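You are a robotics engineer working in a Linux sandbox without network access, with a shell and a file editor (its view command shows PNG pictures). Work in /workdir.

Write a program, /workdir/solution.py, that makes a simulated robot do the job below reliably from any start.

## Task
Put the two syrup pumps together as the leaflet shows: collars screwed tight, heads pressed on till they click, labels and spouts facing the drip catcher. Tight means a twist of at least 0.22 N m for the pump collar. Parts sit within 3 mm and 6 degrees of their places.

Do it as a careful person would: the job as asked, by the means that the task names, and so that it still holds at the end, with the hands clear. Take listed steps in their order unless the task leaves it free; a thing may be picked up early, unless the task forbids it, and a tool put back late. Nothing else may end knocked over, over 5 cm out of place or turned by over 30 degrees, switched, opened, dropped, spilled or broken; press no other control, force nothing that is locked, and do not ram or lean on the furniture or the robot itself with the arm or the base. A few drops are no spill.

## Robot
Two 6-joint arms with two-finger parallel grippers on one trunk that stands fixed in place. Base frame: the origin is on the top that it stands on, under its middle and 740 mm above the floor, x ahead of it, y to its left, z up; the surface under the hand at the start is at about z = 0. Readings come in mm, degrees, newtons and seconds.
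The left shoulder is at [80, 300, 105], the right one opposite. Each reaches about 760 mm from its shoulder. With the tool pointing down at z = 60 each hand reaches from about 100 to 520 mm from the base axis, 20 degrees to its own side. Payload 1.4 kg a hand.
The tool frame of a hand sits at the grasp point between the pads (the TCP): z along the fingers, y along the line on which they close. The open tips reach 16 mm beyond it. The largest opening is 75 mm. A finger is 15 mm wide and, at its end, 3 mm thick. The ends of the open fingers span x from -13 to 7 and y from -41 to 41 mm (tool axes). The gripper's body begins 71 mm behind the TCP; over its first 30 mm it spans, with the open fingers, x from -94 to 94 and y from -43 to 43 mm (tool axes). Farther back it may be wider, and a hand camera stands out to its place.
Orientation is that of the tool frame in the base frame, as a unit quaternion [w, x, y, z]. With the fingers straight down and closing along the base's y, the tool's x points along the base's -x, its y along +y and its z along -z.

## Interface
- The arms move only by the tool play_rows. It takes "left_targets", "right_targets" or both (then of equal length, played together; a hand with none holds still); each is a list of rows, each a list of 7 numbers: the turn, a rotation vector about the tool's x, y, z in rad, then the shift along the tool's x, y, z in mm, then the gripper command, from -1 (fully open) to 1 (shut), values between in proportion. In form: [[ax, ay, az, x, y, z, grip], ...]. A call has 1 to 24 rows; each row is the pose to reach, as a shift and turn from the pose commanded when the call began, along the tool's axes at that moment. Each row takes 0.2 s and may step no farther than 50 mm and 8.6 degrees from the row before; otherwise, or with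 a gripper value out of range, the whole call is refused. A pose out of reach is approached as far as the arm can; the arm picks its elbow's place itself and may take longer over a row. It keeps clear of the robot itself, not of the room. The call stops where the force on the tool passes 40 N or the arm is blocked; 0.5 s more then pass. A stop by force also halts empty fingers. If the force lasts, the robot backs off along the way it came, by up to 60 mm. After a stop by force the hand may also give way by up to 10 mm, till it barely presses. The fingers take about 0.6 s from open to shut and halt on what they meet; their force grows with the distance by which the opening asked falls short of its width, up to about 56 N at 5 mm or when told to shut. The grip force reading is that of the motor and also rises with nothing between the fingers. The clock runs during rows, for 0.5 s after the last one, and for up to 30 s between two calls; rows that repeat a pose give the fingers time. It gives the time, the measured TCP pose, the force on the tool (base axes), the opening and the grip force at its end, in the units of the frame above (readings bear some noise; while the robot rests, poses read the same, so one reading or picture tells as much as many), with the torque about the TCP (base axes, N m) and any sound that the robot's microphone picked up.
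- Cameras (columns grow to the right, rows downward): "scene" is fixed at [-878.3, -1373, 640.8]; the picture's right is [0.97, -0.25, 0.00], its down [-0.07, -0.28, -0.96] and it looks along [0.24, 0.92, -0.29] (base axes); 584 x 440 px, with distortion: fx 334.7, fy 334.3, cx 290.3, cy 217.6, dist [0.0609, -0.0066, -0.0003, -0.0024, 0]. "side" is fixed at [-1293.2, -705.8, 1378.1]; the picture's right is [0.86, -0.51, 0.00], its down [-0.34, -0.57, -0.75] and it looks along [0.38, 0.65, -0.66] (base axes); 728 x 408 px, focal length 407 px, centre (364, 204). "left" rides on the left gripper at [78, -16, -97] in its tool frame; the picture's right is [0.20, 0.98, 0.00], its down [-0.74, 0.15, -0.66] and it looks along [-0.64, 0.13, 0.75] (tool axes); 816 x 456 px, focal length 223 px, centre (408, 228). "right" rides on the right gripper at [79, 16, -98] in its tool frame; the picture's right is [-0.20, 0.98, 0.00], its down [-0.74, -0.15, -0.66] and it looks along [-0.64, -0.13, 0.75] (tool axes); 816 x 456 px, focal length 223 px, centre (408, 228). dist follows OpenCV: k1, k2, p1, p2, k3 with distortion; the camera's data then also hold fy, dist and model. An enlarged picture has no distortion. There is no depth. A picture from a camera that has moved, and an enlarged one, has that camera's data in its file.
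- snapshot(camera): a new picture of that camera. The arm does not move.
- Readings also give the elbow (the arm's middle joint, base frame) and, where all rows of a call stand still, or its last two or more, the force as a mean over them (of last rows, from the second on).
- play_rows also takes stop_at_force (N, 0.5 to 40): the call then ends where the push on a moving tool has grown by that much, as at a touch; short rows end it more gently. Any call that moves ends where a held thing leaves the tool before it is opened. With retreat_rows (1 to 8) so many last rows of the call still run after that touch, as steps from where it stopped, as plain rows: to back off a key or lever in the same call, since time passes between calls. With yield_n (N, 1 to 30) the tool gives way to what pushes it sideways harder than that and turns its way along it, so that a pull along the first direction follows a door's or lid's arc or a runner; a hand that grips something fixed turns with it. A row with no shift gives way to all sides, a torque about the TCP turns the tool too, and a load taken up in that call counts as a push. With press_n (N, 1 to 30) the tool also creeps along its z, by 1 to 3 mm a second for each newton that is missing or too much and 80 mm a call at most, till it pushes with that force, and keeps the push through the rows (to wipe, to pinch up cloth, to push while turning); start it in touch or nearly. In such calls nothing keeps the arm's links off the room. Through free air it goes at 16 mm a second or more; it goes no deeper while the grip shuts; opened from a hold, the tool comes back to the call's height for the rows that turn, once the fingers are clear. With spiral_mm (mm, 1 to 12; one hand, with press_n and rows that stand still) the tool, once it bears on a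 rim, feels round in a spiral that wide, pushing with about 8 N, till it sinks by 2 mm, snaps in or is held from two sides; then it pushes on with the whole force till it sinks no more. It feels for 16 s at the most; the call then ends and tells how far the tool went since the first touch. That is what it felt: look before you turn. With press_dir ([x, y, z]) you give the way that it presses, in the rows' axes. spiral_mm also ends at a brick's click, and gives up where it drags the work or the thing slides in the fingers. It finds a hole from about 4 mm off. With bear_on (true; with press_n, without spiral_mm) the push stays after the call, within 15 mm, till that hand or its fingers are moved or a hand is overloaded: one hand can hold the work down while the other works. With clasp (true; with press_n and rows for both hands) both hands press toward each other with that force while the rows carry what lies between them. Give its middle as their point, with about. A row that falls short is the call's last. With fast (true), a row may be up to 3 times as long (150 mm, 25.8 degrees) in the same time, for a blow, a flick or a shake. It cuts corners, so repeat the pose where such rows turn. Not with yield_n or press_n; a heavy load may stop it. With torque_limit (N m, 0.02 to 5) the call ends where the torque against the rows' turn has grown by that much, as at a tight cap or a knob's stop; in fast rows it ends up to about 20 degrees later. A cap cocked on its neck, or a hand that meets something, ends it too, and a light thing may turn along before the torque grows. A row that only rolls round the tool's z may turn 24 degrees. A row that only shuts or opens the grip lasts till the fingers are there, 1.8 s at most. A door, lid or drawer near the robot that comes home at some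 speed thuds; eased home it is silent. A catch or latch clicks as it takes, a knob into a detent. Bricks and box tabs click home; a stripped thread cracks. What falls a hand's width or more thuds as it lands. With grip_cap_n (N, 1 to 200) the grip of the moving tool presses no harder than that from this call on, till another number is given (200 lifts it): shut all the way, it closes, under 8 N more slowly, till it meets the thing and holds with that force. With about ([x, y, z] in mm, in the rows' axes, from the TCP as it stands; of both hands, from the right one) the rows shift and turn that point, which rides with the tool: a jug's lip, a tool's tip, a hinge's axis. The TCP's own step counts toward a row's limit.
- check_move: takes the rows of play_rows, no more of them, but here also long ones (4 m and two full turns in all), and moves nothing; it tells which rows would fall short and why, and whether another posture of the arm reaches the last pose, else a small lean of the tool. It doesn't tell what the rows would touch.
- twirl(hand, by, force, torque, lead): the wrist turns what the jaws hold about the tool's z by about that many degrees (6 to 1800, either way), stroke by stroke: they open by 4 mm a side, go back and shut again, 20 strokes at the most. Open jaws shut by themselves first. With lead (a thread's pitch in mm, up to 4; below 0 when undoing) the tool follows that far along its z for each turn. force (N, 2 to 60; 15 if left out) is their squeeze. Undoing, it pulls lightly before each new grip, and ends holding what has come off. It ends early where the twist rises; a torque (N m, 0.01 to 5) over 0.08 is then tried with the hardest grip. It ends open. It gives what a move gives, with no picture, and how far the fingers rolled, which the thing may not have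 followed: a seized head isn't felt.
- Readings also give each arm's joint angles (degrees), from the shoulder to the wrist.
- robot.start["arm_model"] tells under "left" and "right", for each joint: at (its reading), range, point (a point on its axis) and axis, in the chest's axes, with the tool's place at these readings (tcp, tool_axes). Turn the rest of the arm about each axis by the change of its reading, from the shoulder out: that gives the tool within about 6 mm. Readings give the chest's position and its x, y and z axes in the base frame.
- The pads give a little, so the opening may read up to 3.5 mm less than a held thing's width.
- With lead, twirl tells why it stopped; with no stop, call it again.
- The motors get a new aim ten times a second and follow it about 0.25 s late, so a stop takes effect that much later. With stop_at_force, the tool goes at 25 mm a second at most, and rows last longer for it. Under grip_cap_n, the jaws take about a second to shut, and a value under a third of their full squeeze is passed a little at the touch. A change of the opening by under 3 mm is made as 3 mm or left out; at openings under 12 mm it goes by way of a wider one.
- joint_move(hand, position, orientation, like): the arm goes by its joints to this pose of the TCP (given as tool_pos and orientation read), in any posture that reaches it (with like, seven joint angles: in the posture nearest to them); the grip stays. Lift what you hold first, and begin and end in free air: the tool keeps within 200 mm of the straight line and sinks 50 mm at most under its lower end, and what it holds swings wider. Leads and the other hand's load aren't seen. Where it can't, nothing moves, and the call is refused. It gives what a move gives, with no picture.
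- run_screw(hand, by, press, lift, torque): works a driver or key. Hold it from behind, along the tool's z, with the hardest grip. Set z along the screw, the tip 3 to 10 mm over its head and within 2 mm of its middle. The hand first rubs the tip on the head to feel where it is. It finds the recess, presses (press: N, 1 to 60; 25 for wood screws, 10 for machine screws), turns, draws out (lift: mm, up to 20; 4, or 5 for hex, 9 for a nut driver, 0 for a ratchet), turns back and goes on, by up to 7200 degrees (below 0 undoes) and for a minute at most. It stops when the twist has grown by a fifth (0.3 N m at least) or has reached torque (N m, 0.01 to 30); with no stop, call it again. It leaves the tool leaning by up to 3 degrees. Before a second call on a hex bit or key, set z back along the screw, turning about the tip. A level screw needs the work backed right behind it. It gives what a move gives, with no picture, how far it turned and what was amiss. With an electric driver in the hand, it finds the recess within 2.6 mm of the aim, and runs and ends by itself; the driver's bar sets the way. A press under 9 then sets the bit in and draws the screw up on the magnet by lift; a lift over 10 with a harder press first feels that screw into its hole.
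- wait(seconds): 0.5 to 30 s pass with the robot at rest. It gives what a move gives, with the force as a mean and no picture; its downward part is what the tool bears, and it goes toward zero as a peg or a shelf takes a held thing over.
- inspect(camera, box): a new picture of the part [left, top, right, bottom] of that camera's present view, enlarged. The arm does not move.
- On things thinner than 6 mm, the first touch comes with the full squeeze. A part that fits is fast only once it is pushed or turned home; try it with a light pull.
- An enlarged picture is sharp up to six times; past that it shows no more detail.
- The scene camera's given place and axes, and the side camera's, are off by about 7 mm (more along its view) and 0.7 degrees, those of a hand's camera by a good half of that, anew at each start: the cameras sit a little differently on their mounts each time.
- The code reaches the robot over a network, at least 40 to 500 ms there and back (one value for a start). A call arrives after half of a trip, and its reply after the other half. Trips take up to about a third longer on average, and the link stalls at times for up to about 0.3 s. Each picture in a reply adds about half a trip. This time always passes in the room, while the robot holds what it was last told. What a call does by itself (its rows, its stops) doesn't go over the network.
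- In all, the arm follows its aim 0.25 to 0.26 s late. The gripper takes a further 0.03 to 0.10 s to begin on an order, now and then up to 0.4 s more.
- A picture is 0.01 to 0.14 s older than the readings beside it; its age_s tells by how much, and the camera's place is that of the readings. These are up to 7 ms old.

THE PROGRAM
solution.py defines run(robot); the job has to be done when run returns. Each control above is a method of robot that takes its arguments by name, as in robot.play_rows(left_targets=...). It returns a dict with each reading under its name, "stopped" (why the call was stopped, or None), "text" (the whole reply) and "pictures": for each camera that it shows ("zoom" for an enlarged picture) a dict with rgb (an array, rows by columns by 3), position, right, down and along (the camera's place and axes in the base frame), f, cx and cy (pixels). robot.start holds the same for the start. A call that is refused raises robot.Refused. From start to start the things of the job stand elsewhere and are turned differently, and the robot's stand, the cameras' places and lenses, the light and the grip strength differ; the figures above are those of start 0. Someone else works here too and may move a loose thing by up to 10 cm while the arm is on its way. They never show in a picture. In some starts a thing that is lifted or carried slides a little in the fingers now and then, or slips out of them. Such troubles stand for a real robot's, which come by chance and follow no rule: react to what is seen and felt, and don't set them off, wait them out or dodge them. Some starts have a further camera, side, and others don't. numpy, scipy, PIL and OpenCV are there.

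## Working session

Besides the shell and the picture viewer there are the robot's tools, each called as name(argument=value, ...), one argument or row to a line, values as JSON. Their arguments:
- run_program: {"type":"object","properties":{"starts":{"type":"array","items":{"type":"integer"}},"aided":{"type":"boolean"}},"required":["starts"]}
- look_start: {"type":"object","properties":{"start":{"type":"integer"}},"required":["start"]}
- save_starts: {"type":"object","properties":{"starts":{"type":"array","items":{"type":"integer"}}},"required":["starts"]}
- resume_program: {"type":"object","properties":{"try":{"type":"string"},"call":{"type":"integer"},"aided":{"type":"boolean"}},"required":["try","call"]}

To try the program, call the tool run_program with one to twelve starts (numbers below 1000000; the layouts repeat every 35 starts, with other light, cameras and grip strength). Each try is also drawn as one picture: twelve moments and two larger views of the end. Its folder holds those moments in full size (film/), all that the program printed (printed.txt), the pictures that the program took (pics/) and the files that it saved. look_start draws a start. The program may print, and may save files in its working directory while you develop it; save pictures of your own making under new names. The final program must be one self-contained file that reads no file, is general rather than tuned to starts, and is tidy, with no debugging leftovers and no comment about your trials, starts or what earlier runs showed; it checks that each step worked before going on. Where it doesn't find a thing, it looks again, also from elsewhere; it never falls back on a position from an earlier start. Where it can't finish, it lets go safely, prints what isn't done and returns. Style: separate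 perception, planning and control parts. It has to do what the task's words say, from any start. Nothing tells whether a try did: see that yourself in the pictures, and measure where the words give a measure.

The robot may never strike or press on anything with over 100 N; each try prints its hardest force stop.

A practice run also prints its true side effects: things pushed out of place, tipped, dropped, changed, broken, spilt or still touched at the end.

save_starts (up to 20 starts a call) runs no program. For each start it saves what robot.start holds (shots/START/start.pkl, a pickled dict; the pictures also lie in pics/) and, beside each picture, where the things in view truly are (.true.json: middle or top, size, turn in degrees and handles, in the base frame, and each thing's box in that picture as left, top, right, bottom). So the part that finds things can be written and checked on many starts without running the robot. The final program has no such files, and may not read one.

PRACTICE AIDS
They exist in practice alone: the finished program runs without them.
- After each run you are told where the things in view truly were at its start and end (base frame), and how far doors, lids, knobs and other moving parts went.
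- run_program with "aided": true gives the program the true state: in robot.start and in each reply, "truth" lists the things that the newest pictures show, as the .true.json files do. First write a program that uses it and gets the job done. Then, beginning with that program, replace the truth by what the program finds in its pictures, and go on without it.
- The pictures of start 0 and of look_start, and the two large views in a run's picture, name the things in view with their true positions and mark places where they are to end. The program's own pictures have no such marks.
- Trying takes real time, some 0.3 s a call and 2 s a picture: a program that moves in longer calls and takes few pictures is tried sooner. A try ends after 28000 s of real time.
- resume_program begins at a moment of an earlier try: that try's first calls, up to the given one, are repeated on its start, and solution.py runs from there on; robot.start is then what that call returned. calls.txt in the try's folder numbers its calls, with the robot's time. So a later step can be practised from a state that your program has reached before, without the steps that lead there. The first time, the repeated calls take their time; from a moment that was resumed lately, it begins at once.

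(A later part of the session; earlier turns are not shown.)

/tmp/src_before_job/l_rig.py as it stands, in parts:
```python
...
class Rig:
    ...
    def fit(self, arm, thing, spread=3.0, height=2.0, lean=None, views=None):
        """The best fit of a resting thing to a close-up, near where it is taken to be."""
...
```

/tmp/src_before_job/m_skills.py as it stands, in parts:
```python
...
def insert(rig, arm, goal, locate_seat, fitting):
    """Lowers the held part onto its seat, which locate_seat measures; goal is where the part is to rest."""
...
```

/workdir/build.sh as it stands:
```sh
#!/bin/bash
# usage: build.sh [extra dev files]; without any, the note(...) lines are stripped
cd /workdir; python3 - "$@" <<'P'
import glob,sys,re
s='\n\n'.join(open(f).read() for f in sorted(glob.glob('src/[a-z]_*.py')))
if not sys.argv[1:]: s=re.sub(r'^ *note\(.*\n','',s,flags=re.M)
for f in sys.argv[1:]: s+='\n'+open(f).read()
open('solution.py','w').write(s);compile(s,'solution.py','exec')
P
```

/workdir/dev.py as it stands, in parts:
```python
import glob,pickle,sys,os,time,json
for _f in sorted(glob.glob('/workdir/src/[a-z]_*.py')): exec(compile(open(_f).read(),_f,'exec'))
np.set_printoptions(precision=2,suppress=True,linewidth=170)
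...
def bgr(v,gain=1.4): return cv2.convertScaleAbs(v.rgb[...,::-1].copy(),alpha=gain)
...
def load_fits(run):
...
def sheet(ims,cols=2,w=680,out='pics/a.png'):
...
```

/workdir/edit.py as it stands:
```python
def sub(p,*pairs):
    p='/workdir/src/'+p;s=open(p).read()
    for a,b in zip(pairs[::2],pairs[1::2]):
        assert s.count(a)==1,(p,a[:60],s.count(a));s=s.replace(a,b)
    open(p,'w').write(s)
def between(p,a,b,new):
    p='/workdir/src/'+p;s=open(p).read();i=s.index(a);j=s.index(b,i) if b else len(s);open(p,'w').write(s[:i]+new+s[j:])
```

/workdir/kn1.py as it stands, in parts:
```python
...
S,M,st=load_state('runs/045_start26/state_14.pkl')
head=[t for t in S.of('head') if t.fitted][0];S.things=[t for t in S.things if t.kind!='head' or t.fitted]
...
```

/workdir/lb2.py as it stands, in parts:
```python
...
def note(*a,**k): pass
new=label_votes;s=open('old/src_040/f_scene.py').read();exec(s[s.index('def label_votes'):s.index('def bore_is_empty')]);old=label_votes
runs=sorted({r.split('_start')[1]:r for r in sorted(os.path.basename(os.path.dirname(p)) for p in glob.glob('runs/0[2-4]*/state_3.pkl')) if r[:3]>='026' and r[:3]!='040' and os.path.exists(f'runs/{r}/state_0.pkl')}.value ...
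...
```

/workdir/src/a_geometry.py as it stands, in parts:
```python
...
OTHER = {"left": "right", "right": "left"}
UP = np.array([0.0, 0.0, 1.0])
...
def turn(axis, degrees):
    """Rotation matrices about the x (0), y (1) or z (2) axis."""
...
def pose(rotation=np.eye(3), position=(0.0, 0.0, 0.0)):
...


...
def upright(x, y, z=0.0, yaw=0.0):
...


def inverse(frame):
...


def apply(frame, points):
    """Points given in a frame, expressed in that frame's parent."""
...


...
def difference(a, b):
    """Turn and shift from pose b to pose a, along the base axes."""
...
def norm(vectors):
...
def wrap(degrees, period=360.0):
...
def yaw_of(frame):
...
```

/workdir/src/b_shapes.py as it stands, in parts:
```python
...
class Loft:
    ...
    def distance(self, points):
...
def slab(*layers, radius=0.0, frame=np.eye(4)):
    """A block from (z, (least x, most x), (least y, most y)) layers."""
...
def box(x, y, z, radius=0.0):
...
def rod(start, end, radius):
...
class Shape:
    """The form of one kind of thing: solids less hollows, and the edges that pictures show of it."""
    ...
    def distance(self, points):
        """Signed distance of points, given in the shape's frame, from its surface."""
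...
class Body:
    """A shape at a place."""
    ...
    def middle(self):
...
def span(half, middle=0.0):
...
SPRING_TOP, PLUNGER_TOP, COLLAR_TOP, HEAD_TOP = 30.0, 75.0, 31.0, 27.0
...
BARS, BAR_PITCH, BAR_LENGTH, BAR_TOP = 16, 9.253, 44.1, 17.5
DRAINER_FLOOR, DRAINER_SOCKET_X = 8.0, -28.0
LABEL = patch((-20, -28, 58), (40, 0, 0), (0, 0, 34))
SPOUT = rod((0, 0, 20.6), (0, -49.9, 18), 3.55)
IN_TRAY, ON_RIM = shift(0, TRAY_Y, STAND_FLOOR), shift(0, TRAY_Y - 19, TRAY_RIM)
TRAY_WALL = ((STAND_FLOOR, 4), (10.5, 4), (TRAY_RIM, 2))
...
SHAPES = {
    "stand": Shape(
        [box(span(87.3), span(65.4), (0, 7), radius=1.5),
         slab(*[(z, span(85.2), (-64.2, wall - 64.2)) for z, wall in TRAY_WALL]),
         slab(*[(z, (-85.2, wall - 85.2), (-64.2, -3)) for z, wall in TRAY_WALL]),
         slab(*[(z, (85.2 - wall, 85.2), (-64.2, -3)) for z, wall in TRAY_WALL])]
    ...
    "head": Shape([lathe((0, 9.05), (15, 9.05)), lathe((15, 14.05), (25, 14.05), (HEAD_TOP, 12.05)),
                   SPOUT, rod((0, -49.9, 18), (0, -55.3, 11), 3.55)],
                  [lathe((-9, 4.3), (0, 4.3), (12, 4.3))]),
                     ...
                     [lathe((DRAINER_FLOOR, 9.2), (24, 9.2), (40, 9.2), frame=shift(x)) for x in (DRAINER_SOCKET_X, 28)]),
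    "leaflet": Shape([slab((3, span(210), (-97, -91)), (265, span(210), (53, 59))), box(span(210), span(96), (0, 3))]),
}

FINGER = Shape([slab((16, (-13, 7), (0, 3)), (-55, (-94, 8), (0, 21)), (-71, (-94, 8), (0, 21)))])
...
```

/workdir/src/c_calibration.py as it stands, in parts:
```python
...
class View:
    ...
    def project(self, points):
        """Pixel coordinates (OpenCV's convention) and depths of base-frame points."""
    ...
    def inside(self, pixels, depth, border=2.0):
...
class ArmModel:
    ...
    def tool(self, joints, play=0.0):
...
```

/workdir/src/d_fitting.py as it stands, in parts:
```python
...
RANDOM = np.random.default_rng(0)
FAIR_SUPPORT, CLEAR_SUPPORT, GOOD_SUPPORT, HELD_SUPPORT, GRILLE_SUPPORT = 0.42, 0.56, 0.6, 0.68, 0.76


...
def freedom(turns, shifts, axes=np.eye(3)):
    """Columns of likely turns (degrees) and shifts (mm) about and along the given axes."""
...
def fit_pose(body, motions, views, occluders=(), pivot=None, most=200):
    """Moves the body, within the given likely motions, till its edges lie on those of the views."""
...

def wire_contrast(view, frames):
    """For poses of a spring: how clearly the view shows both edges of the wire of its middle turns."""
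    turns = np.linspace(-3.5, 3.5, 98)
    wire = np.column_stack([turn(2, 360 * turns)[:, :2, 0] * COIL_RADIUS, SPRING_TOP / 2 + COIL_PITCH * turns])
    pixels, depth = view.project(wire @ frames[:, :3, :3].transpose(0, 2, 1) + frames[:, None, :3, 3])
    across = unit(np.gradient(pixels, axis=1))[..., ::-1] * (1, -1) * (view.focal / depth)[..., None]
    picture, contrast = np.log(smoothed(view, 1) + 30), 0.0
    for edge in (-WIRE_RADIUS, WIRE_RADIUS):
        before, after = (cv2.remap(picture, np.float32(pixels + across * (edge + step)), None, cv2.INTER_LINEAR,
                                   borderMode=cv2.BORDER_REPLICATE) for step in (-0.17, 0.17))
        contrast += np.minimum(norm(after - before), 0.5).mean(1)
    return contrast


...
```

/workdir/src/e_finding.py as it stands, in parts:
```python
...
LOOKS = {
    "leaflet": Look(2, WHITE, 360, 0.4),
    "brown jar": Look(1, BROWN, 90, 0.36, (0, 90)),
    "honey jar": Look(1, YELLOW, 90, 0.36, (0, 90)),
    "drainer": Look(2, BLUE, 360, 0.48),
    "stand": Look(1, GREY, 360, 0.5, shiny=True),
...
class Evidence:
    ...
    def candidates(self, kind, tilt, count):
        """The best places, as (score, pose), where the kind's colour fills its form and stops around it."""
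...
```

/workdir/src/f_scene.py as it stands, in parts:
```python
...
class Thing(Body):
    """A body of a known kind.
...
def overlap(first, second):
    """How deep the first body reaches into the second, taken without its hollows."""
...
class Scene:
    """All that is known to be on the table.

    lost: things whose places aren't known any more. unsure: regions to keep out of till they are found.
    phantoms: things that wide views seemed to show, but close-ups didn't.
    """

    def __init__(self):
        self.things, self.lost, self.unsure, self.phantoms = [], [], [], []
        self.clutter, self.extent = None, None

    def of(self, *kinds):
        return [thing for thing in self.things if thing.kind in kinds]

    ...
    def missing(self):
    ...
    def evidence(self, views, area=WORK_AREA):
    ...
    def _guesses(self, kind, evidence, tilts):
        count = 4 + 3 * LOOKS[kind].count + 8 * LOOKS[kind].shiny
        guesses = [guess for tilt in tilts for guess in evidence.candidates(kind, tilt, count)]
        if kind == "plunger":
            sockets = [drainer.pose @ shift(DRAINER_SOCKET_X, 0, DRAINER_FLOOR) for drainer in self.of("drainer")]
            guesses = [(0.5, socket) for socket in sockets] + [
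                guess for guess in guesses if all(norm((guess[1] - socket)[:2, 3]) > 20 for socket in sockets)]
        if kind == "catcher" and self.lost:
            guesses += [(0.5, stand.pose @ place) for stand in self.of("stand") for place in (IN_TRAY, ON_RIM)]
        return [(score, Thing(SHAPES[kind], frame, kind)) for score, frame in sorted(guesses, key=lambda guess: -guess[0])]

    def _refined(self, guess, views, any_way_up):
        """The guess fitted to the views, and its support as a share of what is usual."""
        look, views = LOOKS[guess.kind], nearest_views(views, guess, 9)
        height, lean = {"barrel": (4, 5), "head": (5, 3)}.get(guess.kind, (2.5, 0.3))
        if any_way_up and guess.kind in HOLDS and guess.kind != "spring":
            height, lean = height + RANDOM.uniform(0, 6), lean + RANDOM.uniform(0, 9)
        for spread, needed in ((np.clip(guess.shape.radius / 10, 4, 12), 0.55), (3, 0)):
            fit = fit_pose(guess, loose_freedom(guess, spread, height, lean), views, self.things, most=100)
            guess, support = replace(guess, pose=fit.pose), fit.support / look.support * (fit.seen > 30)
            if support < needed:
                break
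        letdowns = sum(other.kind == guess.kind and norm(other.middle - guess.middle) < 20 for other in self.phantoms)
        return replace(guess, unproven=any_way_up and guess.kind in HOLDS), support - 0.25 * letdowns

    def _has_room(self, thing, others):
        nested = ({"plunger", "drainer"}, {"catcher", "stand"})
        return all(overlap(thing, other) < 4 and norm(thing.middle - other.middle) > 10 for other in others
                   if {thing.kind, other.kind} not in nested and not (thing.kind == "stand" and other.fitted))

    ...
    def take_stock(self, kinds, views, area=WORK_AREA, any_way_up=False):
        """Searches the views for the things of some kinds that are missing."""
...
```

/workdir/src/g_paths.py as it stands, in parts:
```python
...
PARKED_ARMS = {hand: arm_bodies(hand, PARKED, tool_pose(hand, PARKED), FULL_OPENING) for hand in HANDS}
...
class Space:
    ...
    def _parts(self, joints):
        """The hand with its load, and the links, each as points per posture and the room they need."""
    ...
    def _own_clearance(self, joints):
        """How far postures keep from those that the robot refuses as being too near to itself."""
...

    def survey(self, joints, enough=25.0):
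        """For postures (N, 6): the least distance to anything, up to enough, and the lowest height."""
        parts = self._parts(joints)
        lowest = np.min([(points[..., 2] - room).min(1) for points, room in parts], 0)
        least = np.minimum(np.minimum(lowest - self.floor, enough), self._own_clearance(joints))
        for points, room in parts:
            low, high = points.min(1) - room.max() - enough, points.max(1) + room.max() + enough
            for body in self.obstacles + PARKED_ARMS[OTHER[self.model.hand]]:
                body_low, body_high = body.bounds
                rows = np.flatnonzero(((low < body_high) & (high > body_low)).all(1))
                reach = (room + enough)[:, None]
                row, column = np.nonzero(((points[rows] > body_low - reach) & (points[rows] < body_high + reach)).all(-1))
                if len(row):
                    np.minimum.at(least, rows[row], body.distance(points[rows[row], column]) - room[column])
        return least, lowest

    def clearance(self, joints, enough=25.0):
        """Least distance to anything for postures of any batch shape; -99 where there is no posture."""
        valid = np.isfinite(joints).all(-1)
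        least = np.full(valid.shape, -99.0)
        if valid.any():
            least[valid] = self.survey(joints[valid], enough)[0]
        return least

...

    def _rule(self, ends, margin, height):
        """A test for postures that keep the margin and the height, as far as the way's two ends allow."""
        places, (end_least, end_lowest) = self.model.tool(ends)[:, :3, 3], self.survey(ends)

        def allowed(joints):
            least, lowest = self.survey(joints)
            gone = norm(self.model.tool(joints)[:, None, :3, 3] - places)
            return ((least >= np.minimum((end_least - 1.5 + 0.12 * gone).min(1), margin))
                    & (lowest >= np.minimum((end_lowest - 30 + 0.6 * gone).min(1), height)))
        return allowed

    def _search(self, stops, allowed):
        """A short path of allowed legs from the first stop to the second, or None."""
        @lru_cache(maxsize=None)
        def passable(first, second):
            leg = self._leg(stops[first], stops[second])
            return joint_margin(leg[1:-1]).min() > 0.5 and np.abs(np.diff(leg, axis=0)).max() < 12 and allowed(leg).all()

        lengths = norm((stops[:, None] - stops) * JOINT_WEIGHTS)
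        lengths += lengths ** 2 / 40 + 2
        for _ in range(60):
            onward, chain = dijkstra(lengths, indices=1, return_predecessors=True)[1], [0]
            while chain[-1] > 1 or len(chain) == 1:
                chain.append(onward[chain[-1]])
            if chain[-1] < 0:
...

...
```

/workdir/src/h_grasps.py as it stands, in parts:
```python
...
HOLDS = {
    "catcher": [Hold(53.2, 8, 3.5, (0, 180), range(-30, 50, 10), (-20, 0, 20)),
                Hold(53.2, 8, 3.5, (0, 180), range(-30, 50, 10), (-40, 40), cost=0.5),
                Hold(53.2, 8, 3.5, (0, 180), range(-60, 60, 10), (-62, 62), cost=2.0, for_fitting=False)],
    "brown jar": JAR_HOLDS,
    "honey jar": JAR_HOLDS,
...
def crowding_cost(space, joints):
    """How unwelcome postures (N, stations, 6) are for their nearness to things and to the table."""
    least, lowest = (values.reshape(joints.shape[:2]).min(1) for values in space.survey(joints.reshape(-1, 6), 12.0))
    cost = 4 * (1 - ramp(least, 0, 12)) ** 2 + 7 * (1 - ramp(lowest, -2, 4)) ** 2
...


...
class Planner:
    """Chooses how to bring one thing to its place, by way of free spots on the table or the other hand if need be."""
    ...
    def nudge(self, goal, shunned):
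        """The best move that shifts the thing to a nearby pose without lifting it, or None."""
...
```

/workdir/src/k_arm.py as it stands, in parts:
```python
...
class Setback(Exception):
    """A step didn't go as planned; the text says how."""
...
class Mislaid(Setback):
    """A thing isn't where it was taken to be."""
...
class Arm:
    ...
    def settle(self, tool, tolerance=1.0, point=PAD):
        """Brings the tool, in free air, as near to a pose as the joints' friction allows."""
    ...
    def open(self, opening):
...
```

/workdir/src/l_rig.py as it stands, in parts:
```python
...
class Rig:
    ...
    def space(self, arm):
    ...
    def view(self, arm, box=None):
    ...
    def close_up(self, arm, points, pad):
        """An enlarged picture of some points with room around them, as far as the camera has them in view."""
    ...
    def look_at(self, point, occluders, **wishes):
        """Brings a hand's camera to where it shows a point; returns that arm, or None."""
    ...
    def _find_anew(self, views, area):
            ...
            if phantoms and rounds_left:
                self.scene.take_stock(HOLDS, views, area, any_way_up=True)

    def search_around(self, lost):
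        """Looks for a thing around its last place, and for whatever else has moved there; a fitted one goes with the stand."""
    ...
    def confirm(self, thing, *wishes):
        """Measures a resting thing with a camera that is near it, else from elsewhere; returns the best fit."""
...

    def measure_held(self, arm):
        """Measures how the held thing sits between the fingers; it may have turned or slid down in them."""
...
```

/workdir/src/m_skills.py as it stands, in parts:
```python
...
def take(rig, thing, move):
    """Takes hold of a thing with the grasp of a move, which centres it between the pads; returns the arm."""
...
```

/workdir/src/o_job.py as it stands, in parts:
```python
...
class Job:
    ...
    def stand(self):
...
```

```bash
cd /workdir && export OMP_NUM_THREADS=1 && python3 - <<'E'
import sys;sys.path.insert(0,'/workdir')
from edit import *
between('g_paths.py','    def survey(self, joints, enough=25.0):','    def clearance(self','''    def gaps(self, joints, enough=25.0):
        """For postures (N, 6): the distances, up to enough, to each obstacle, the floor and itself; and the lowest height."""
        parts, bodies = self._parts(joints), self.obstacles + PARKED_ARMS[OTHER[self.model.hand]]
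        lowest = np.min([(points[..., 2] - room).min(1) for points, room in parts], 0)
        gaps = np.full((len(bodies) + 2, len(joints)), enough)
        gaps[-2:] = np.minimum([lowest - self.floor, self._own_clearance(joints)], enough)
        for points, room in parts:
            low, high = points.min(1) - room.max() - enough, points.max(1) + room.max() + enough
            for body, least in zip(bodies, gaps):
                body_low, body_high = body.bounds
                rows = np.flatnonzero(((low < body_high) & (high > body_low)).all(1))
                reach = (room + enough)[:, None]
                row, column = np.nonzero(((points[rows] > body_low - reach) & (points[rows] < body_high + reach)).all(-1))
                if len(row):
                    np.minimum.at(least, rows[row], body.distance(points[rows[row], column]) - room[column])
        return gaps.T, lowest

''')
sub('g_paths.py','least[valid] = self.survey(joints[valid], enough)[0]','least[valid] = self.gaps(joints[valid], enough)[0].min(1)')
between('g_paths.py','    def _rule(self','    def _search(self','''    def _rule(self, ends, margin, height):
        """A test for postures that keep the margin and the height, as far as the way's two ends allow.

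        An end that lies inside an obstacle eases the margin to that one alone.
        """
        places, (end_gaps, end_lowest) = self.model.tool(ends)[:, :3, 3], self.gaps(ends)
        end_gaps = np.minimum(end_gaps, end_gaps.min(1, keepdims=True, where=end_gaps > 0, initial=np.inf))

        def allowed(joints):
            gaps, lowest = self.gaps(joints)
            gone = norm(self.model.tool(joints)[:, None, :3, 3] - places)
            return ((gaps >= np.minimum((end_gaps - 1.5 + 0.12 * gone[..., None]).min(1), margin)).all(1)
                    & (lowest >= np.minimum((end_lowest - 30 + 0.6 * gone).min(1), height)))
        return allowed

''')
sub('h_grasps.py','least, lowest = (values.reshape(joints.shape[:2]).min(1) for values in space.survey(joints.reshape(-1, 6), 12.0))',
 'least, lowest = (values.reshape(len(joints), -1).min(1) for values in space.gaps(joints.reshape(-1, 6), 12.0))')

sub('b_shapes.py','SPOUT = rod((0, 0, 20.6), (0, -49.9, 18), 3.55)\n','SPOUT, NOZZLE = rod((0, 0, 20.6), (0, -49.9, 18), 3.55), rod((0, -49.9, 18), (0, -55.3, 11), 3.55)\n',
 'SPOUT, rod((0, -49.9, 18), (0, -55.3, 11), 3.55)],','SPOUT, NOZZLE],',
 'DRAINER_FLOOR, DRAINER_SOCKET_X = 8.0, -28.0','DRAINER_FLOOR, DRAINER_SOCKET_X, LEAFLET_WIDTH = 8.0, -28.0, 420.0',
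 '''    "leaflet": Shape([slab((3, span(210), (-97, -91)), (265, span(210), (53, 59))), box(span(210), span(96), (0, 3))]),
}
''','''    "leaflet": Shape([slab((3, span(LEAFLET_WIDTH / 2), (-97, -91)), (265, span(LEAFLET_WIDTH / 2), (53, 59))),
                      box(span(LEAFLET_WIDTH / 2), span(96), (0, 3))]),
}
HEAD_KNOB, BARE_SPOUT = Shape(SHAPES["head"].solids[:2]), Shape([SPOUT, NOZZLE])
''')
sub('d_fitting.py','def wire_contrast(view, frames):','''def fit_spout(frame, view, occluders):
    """The turn of a head's frame about its axis that lays the spout on the edges that a view shows."""
    motions, occluders = freedom([0.0, 0.0, 4.0], [0.3, 0.3, 0.3], frame[:3, :3]), [Body(HEAD_KNOB, frame), *occluders]
    fits = [fit_pose(Body(BARE_SPOUT, frame @ pose(turn(2, angle))), motions, [view], occluders, frame[:3, 3])
            for angle in range(0, 360, 10)]
    return max(fits, key=lambda fit: (fit.shown, fit.support))


def wire_contrast(view, frames):''')

sub('f_scene.py','''    phantoms: things that wide views seemed to show, but close-ups didn't.
''','''    phantoms: things that wide views seemed to show, but close-ups didn't. vain_searches: how many
    searches in a row have left something missing; each one makes the next try more places.
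''','        self.clutter, self.extent = None, None\n','        self.clutter, self.extent, self.vain_searches = None, None, 0\n',
 'count = 4 + 3 * LOOKS[kind].count + 8 * LOOKS[kind].shiny','count = (4 + 3 * LOOKS[kind].count + 8 * LOOKS[kind].shiny) * min(1 + self.vain_searches, 4)',
 '''        return replace(guess, unproven=any_way_up and guess.kind in HOLDS), support - 0.25 * letdowns''',
 '''        sunk = guess.kind in HOLDS and guess.points[:, 2].min() < -7
        return replace(guess, unproven=any_way_up and guess.kind in HOLDS), support - 0.25 * letdowns - 0.5 * sunk''',
 '''        return all(overlap(thing, other) < 4 and norm(thing.middle - other.middle) > 10 for other in others
                   if''','''        if any(thing.kind == other.kind == "leaflet" and norm(thing.middle - other.middle) < 0.9 * LEAFLET_WIDTH
               for other in others):
            return False
        return all(overlap(thing, other) < 4 and norm(thing.middle - other.middle) > 10 for other in others
                   if''')
sub('l_rig.py','''                self.scene.take_stock(HOLDS, views, area, any_way_up=True)
''','''                self.scene.take_stock(HOLDS, views, area, any_way_up=True)
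        self.scene.vain_searches = self.scene.vain_searches + 1 if self.scene.missing() else 0
''')
E
grep -n "\.survey(" src/*.py; grep -n "head" src/b_shapes.py
cat > sp1.py <<'E'
exec(open('dev.py').read())
note=lambda *a:None
runs=[os.path.basename(os.path.dirname(p)) for p in sorted(glob.glob('runs/04[0-5]*/state_17.pkl'))]
for run in runs[int(sys.argv[1])::2]:
    F=[f for f in load_fits(run) if f['kind']=='head' and f['text']=='measure' and 180<f['pose'][2,3]<190]
    out=[]
    for f in F[-2:]:
        v=f['V'][0]();O=[Body(SHAPES[k],p) for k,p in f['others']];t=time.process_time();fr=f['pose']
        motions, occ = freedom([0.0, 0.0, 4.0], [0.3, 0.3, 0.3], fr[:3, :3]), [Body(HEAD_KNOB, fr), *O]
        fits=[fit_pose(Body(BARE_SPOUT, fr @ pose(turn(2, a+5))), motions, [v], occ, fr[:3, 3]) for a in range(0,360,10)]
        d=np.array([wrap(yaw_of(x.pose)-yaw_of(fr)) for x in fits]);good=max([x for x,e in zip(fits,d) if abs(e)<4],key=lambda x:x.support);bad=max([x for x,e in zip(fits,d) if abs(e)>4 and x.seen>20],key=lambda x:x.support)
        out.append('good %.2f n%d e%.1f bad %.2f n%d e%.0f %.1fs'%(good.support,good.seen,wrap(yaw_of(good.pose)-yaw_of(fr)),bad.support,bad.seen,wrap(yaw_of(bad.pose)-yaw_of(fr)),time.process_time()-t))
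    print(run[9:],' | '.join(out),flush=True)
E
(python3 sp1.py 0 > /tmp/a0 2>&1 & python3 sp1.py 1 > /tmp/a1 2>&1; wait); cat /tmp/a0 /tmp/a1 | head -50
```

```text
261:    "head": Shape([lathe((0, 9.05), (15, 9.05)), lathe((15, 14.05), (25, 14.05), (HEAD_TOP, 12.05)),
273:HEAD_KNOB, BARE_SPOUT = Shape(SHAPES["head"].solids[:2]), Shape([SPOUT, NOZZLE])
182 good 0.71 n86 e-0.1 bad 0.37 n85 e-9 1.4s | good 0.88 n95 e0.0 bad 0.31 n83 e17 0.6s
184 good 0.84 n133 e0.2 bad 0.43 n129 e-18 0.6s | good 0.85 n135 e0.0 bad 0.58 n77 e-177 0.6s
21 good 0.84 n138 e0.1 bad 0.56 n69 e165 0.6s | good 0.77 n134 e0.1 bad 0.61 n29 e158 0.6s
23 good 0.88 n97 e0.1 bad 0.47 n92 e79 0.5s | good 0.89 n102 e0.0 bad 0.47 n114 e83 0.5s
185 good 0.73 n132 e-0.0 bad 0.50 n128 e-20 0.6s | good 0.81 n128 e-0.1 bad 0.49 n79 e156 0.6s
187 good 0.80 n130 e0.0 bad 0.48 n84 e-143 0.6s | good 0.74 n131 e-0.0 bad 0.57 n77 e175 0.6s
189 good 0.84 n130 e-0.0 bad 0.62 n97 e-93 0.6s | good 0.82 n133 e0.2 bad 0.57 n83 e-178 0.6s
191 good 0.69 n129 e-0.0 bad 0.53 n72 e180 0.6s | good 0.80 n129 e-0.1 bad 0.41 n78 e170 0.6s
193 good 0.80 n127 e0.1 bad 0.55 n27 e101 0.5s | good 0.82 n128 e-0.1 bad 0.23 n95 e-36 0.4s
56 good 0.80 n138 e0.1 bad 0.54 n34 e177 0.6s | good 0.77 n135 e0.0 bad 0.53 n27 e145 0.6s
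25 good 0.80 n128 e-0.1 bad 0.41 n60 e-176 0.6s | good 0.72 n131 e-0.0 bad 0.44 n43 e170 0.6s
183 good 0.85 n133 e0.2 bad 0.50 n98 e179 1.3s | good 0.79 n135 e0.0 bad 0.51 n82 e-172 0.7s
20 good 0.76 n132 e-0.1 bad 0.41 n95 e150 0.7s | good 0.82 n127 e-0.1 bad 0.49 n72 e141 0.6s
22 good 0.81 n130 e0.0 bad 0.32 n127 e70 0.6s | good 0.83 n131 e-0.0 bad 0.42 n58 e175 0.6s
24 good 0.84 n133 e-0.2 bad 0.72 n33 e-134 0.5s | good 0.84 n138 e0.1 bad 0.39 n115 e-108 0.6s
186 good 0.83 n87 e-0.1 bad 0.28 n77 e-47 0.5s | good 0.84 n102 e0.0 bad 0.55 n77 e38 0.6s
188 good 0.82 n133 e0.1 bad 0.47 n59 e-149 0.6s | good 0.81 n137 e0.1 bad 0.49 n116 e112 0.7s
190 good 0.85 n119 e0.0 bad 0.27 n102 e110 0.6s | good 0.85 n122 e-0.1 bad 0.43 n73 e-76 0.5s
192 good 0.85 n123 e0.2 bad 0.38 n86 e-80 0.5s | good 0.80 n87 e-0.0 bad 0.43 n102 e-91 0.3s
194 good 0.85 n132 e-0.1 bad 0.66 n50 e109 0.6s | good 0.85 n136 e-0.1 bad 0.63 n21 e-156 0.6s
58 good 0.86 n96 e0.0 bad 0.46 n79 e42 0.6s | good 0.79 n130 e0.1 bad 0.31 n27 e61 0.4s
26 good 0.79 n135 e-0.0 bad 0.54 n88 e-133 0.6s | good 0.78 n136 e-0.1 bad 0.36 n62 e-86 0.6s
```

```bash
cd /workdir && export OMP_NUM_THREADS=1 && python3 - <<'E'
import sys;sys.path.insert(0,'/workdir')
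from edit import *
between('d_fitting.py','def fit_spout(','def wire_contrast(','''def fit_spout(frame, view, occluders):
    """For a head near a pose, but turned any way about its axis: the fit of its spout to a view."""
    knob = fit_pose(Body(HEAD_KNOB, frame), freedom([1.0, 1.0, 0.0], [3.0] * 3), [view], occluders).pose
    motions, occluders = freedom([0.0, 0.0, 4.0], [0.3] * 3), [Body(HEAD_KNOB, knob), *occluders]
    fits = [fit_pose(Body(BARE_SPOUT, knob @ pose(turn(2, angle))), motions, [view], occluders, knob[:3, 3])
            for angle in range(0, 360, 10)]
    return max(fits, key=lambda fit: (fit.support - FAIR_SUPPORT) * fit.seen)


''')
sub('d_fitting.py','FAIR_SUPPORT, CLEAR_SUPPORT, GOOD_SUPPORT, HELD_SUPPORT, GRILLE_SUPPORT = 0.42, 0.56, 0.6, 0.68, 0.76\n',
'FAIR_SUPPORT, CLEAR_SUPPORT, GOOD_SUPPORT = 0.42, 0.56, 0.6\nSPOUT_SUPPORT, HELD_SUPPORT, GRILLE_SUPPORT = 0.64, 0.68, 0.76\n')
sub('l_rig.py','    def measure_held(self, arm):','''    def find_spout(self, head):
        """Measures a fitted head from above, whichever way it has been turned; tells whether its spout showed."""
        top, others = apply(head.pose, UP * (HEAD_TOP + 2)), self.scene.others(head)
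        for facing in (None, *turn(2, RANDOM.uniform(0, 360) + np.array([0, 180]))[:, :, 0]):
            arm = self.look_at(top, others, facing=facing, distance=150.0, elevations=(40, 85))
            fit = arm and fit_spout(head.pose, self.close_up(arm, top[None], 65.0), others)
            note('spout', head, fit, [], others) if fit else None
            if fit and fit.telling and fit.support > SPOUT_SUPPORT:
                head.pose = fit.pose
                return True
        return False

    def measure_held(self, arm):''')
E
grep -n "def set_head" -A32 src/o_job.py
```

```text
274:    def set_head(self, pump):
275-        """Sees to it that a head has clicked and that its spout points at the catcher."""
276-        head = pump.parts["head"]
277-        for _ in range(3):
278-            if not self.rig.confirm(head, 1.5, 3.0, 1.0).shown:
279-                raise Mislaid(head, "the head isn't where it was")
280-            seat = upright(*head.pose[:2, 3], self.seat(pump)[2, 3], yaw_of(self.stand.pose))
281-            note('head %s' % difference(head.pose, seat))
282-            if pump.clicked and abs(wrap(yaw_of(head.pose) - yaw_of(seat))) < 3:
283-                return
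284-            move = Planner(self.scene, self.rig.models, head).nudge(upright(*head.pose[:3, 3], yaw_of(seat)), self.shunned)
285-            if move is None:
286-                raise Setback("there is no room to take hold of the head")
287-            self.shunned.append(move)
288-            arm = take(self.rig, head, move)
289-            self.rig.measure_held(arm)
290-            arm.settle(upright(*head.pose[:3, 3], yaw_of(seat)) @ inverse(arm.load), 0.6)
291-            if not pump.clicked:
292-                arm.clicked = False
293-                pump.clicked = press_home(arm, seat)
294-            release(arm)
295-            self.rig.withdraw(arm)
296-        raise Setback("the head doesn't click and face the catcher")
297-
298-
299-def run(robot):
300-    Job(robot).run()
```

```bash
cd /workdir && export OMP_NUM_THREADS=1 && python3 - <<'E'
import sys;sys.path.insert(0,'/workdir')
from edit import *
between('o_job.py','''        for _ in range(3):
            if not self.rig.confirm(head''','            if not pump.clicked:','''        for _ in range(7):
            if not self.rig.find_spout(head):
                raise Mislaid(head, "the head isn't where it was")
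            seat = upright(*head.pose[:2, 3], self.seat(pump)[2, 3], yaw_of(self.stand.pose))
            askew = wrap(yaw_of(head.pose) - yaw_of(seat))
            note('head %s' % difference(head.pose, seat))
            if pump.clicked and abs(askew) < 3:
                return
            yaw = yaw_of(head.pose) - np.clip(askew, -45, 45)
            move = Planner(self.scene, self.rig.models, head).nudge(upright(*head.pose[:3, 3], yaw), self.shunned)
            if move is None:
                raise Setback("there is no room to take hold of the head")
            self.shunned.append(move)
            arm = take(self.rig, head, move)
            self.rig.measure_held(arm)
            arm.settle(upright(*head.pose[:3, 3], yaw) @ inverse(arm.load), 0.6)
''')
E
python3 - <<'E'
import pickle,base64
st=pickle.load(open('/workdir/runs/045_start26/state_18.pkl','rb'));st['name']=15;st['n']=1286
open('/tmp/state.py','w').write('STATE=%r\n'%base64.b64encode(pickle.dumps(st)).decode())
E
sed -i 's/\.survey(\([a-z]*\)\(\[None\]\)*)\[0\]/.gaps(\1\2)[0].min(1)/g' kn1.py; python3 kn1.py; ./build.sh devlog.py /tmp/state.py
cat > sv1.py <<'E'
from st1 import *
runs=sorted({r.split('_start')[1]:r for r in sorted(os.path.basename(os.path.dirname(p)) for p in glob.glob('runs/0[34]*/state_0.pkl'))}.values())
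for run in runs[::-1][int(sys.argv[1])::2]:
    V,st=survey(run);S=Scene();t0=time.time()
    S.take_stock(['leaflet'],V)
    print(run,[(t.middle[:2].round(),round(yaw_of(t.pose))) for t in S.things],'%.0fs'%(time.time()-t0),flush=True)
E
(timeout 500 python3 sv1.py 0 > /tmp/a0 2>&1 & timeout 500 python3 sv1.py 1 > /tmp/a1 2>&1; wait); cat /tmp/a0 /tmp/a1 | sed 's/array//g; s/[][()]//g; s/  */ /g; s/_start/ /; s/\.//g' | paste - - 
```

```text
start clearance [-54.97] real [23.53]
64 real clearance on the path 23.5 to head 23.5
65 real clearance on the path 19.0 to head 19.0
60 real clearance on the path 20.9 to head 20.9
045 32 607, 384, -89, 595, -608, -90 5s	045 25 593, -468, -90, 704, 468, 0 4s
043 56 605, 201, -89, 506, -750, -177 5s	043 193 580, -773, -91, 595, 258, -90 6s
043 191 606, -558, -90, 600, 462, -88 6s	043 189 599, 286, -91, 591, -719, -91 6s
043 187 552, -766, -90, 553, 234, -90 6s	043 185 605, -759, -90, 605, 306, -90 6s
042 23 587, 209, -87, 716, -719, -177 6s	042 21 604, 201, -89, 507, -750, -178 6s
042 184 593, 173, -91, 482, -761, -180 6s	042 182 592, 306, -89, 601, -715, -90 6s
041 180 598, 287, -92, 589, -668, -90 6s	041 177 583, 159, -88, 591, -797, -90 5s
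040 176 559, 179, -86, 603, -750, -91 5s	040 159 613, 281, -90, 609, -766, -90 6s
039 156 605, -557, -90, 601, 470, -88 6s	039 151 604, 390, -89, 614, -655, -90 6s
038 152 551, -767, -90, 554, 234, -90 6s	037 155 622, 163, -92, 603, -778, -92 5s
037 149 593, 177, -90, 582, -793, -91 6s	036 89 613, 281, -90, 609, -765, -90 6s
036 146 598, 52, -93, 598, -775, -92 6s	036 144 612, -467, -90, 618, 590, -89 5s
036 142 583, 157, -88, 490, -760, -178 6s	036 124 612, -764, -90, 612, 280, -90 5s
035 150 604, -760, -90, 605, 305, -90 6s	035 123 580, -776, -91, 595, 257, -90 4s
035 121 604, -556, -90, 597, 461, -88 5s	035 119 589, -719, -91, 599, 286, -91 4s
045 26 597, 182, -89, 601, -803, -91 5s	043 58 588, 208, -87, 737, -714, -176 5s
043 194 610, -765, -90, 613, 280, -90 5s	043 192 586, -675, -91, 607, 377, -91 6s
043 190 622, 161, -92, 602, -784, -92 5s	043 188 610, 162, -89, 728, -740, -179 6s
043 186 606, 390, -89, 616, -656, -90 6s	042 24 606, 302, -92, 712, -753, -179 6s
042 22 575, 416, -89, 598, -563, -90 5s	042 20 597, -767, -90, 602, 278, -92 6s
042 183 607, 385, -90, 586, -668, -91 6s	041 181 598, 52, -93, 482, -760, 179 6s
041 179 612, -467, -90, 617, 589, -89 5s	040 178 618, 176, -90, 722, -757, -180 6s
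040 175 535, 240, -91, 423, -721, 179 5s	040 157 584, -675, -91, 608, 374, -91 6s
039 153 611, 162, -89, 728, -740, -178 6s	038 158 582, -777, -91, 596, 259, -90 5s
038 148 607, 385, -90, 586, -669, -91 6s	037 154 592, -716, -91, 597, 287, -91 6s
037 147 592, 306, -88, 603, -713, -90 6s	036 88 595, 256, -90, 579, -775, -92 5s
036 145 598, 287, -92, 588, -668, -90 6s	036 143 617, 175, -90, 720, -758, 179 6s
036 141 559, 179, -86, 600, -802, -90 5s	036 117 554, -767, -90, 555, 234, -90 5s
035 140 534, 235, -91, 419, -714, 179 4s	035 122 606, 374, -91, 585, -672, -91 5s
035 120 622, 162, -92, 602, -781, -91 5s	035 118 610, 161, -89, 728, -741, -179 5s
```

resume_program(
  try="044_start26",
  call=1286,
  aided=false,
)

```text
start 26: the program ran to its end; ended at 2094 s after 81 calls; force stops 0; side effects: none; picture: runs/054_start26/film.png
truly, at the start (base frame, mm): syrup stand middle [405.0, -16.0, 24.0], turned -88.0 degrees; drip catcher middle [187.0, 44.0, 9.0], turned -157.0 degrees; brown sugar jar middle [388.0, 147.0, 67.0], turned -177.0 degrees; pump barrel middle [381.0, 233.0, 12.0], turned -62.0 degrees; pump spring middle [385.0, 341.0, 15.0], turned 53.0 degrees; honey jar middle [518.0, -202.0, 67.0], turned 1.0 degrees; pump barrel middle [192.0, -179.0, 11.0], turned -179.0 degrees; pump spring middle [522.0, -95.0, 15.0], turned -93.0 degrees; pump plunger middle [319.0, -266.0, 46.0], turned -95.0 degrees; pump collar middle [174.0, 249.0, 16.0], turned 78.0 degrees; pump head middle [283.0, 398.0, 14.0], turned -93.0 degrees; pump collar middle [422.0, -158.0, 16.0], turned 63.0 degrees; pump head middle [263.0, -111.0, 14.0], turned -29.0 degrees; parts drainer middle [317.0, -294.0, 24.0], turned -95.0 degrees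; parts drainer middle [295.0, 230.0, 24.0], turned -90.0 degrees; leaflet middle [593.0, 179.0, 133.0], turned -89.0 degrees
truly, at the end (base frame, mm): syrup stand middle [405.0, -16.0, 24.0], turned -88.0 degrees; drip catcher middle [376.0, -16.0, 17.0], turned -88.0 degrees; brown sugar jar middle [434.0, 30.0, 75.0], turned -89.0 degrees; pump barrel middle [435.0, 30.0, 90.0], turned 147.0 degrees; pump plunger middle [435.0, 30.0, 159.0], turned -96.0 degrees; honey jar middle [436.0, -61.0, 75.0], turned -89.0 degrees; pump barrel middle [437.0, -61.0, 90.0], turned 139.0 degrees; pump plunger middle [436.0, -61.0, 159.0], turned -47.0 degrees; pump collar middle [436.0, -61.0, 146.0], turned -176.0 degrees; pump head middle [414.0, -62.0, 198.0], turned -88.0 degrees; pump collar middle [434.0, 30.0, 146.0], turned -79.0 degrees; pump head middle [413.0, 29.0, 198.0], turned -87.0 degrees; short divider middle [209.0, -550.0, 24.0], turned -90.0 degrees; short divider middle [245.0, -550.0, 24.0], turned -90.0 degrees; long divider middle [281.0, -550.0, 24.0], turned -90.0 degrees
Both pumps are assembled.
```

```bash
cd /workdir && export OMP_NUM_THREADS=1 && grep "spout\| head \[" runs/054_start26/notes.txt | cut -c1-110; cat > sv2.py <<'E'
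from st1 import *
for run in sys.argv[1:]:
    V,st=survey(run);S=Scene();E=S.evidence(V)
    for k,(score,T) in enumerate(E.candidates('leaflet',0,20)):
        g=Thing(SHAPES['leaflet'],T,'leaflet');t,s=S._refined(g,V,False);print(k,'%.2f'%score,g.pose[:2,3].round(),'%.0f'%yaw_of(g.pose),'->',t.pose[:2,3].round(),'%.0f s%.2f'%(yaw_of(t.pose),s))
X=np.array([600,580,60.]);c=sorted([v for v in V if v.inside(*v.project(X))],key=lambda v:norm(v.eye-X))[:4]
sheet([bgr(v,1.1) for v in c],2,600)
E
python3 sv2.py 045_start25
```

```text
1288 t1967 #0 spout head s0.84 n126 d[  -0.5   -0.1 -111.1   29.    22.7   -1. ] at [437.9  32.  184.1]
1288 t1967 head [  -0.1    0.1 -111.1    0.     0.   177.1]
1315 t2008 #4 spout head s0.78 n129 d[-0.   0.1 -0.  -0.8 -0.7 -0.9] at [438.6  32.3 183.7]
1315 t2008 head [  0.1  -0.1 -65.6   0.    0.  176.8]
1337 t2041 #8 spout head s0.78 n108 d[ 0.  -0.4  0.3 -1.1 -0.8 -0.5] at [438.5  31.8 184. ]
1337 t2041 head [  0.3  -0.4 -20.9   0.    0.  177. ]
1364 t2084 #12 spout head s0.72 n114 d[ 0.8 -0.4 -0.  -1.3 -1.  -1. ] at [438.   30.7 184.1]
1364 t2084 head [  0.7  -0.5  -0.    0.    0.  177.2]
1366 t2088 #13 spout head s0.67 n128 d[-0.4 -0.5 -1.3 -0.6  1.1 -0.7] at [438.9 -60.4 184.2]
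1366 t2088 head [  0.7  -0.1  -0.9   0.    0.  177.1]
0 0.66 [ 591. -480.] -88 -> [ 593. -468.] -90 s1.39
1 0.37 [ 591. -645.] -92 -> [ 595. -678.] -89 s0.86
2 0.34 [ 711. -720.] -40 -> [ 724. -719.] -42 s0.58
3 0.32 [711. 466.] 0 -> [704. 469.] 0 s0.81
4 0.31 [ 606. -315.] -96 -> [ 592. -307.] -90 s1.01
5 0.30 [681. 704.] 180 -> [701. 676.] -180 s0.75
6 0.26 [ 711. -705.] -172 -> [ 706. -707.] -168 s0.49
7 0.24 [ 276. -780.] 92 -> [ 293. -767.] 91 s0.82
8 0.22 [516. 675.] -140 -> [518. 676.] -138 s0.54
9 0.22 [ 531. -420.] 92 -> [ 562. -410.] 89 s0.59
10 0.21 [ 696. -270.] -148 -> [ 695. -269.] -153 s0.51
11 0.21 [591. 585.] -88 -> [589. 581.] -89 s1.27
12 0.20 [141. 180.] -32 -> [128. 193.] -28 s0.45
13 0.20 [696. 330.] 180 -> [708. 339.] -179 s0.51
14 0.19 [711. -74.] 0 -> [695. -71.] -1 s0.49
15 0.19 [471. 466.] 0 -> [463. 467.] 1 s0.69
16 0.19 [126.  30.] 164 -> [115.  42.] 169 s0.42
17 0.18 [666. 825.] -128 -> [656. 827.] -128 s0.64
18 0.18 [ 516. -615.] 112 -> [ 512. -633.] 118 s0.52
19 0.17 [-24.  90.] 152 -> [-43.  73.] 151 s0.41
```

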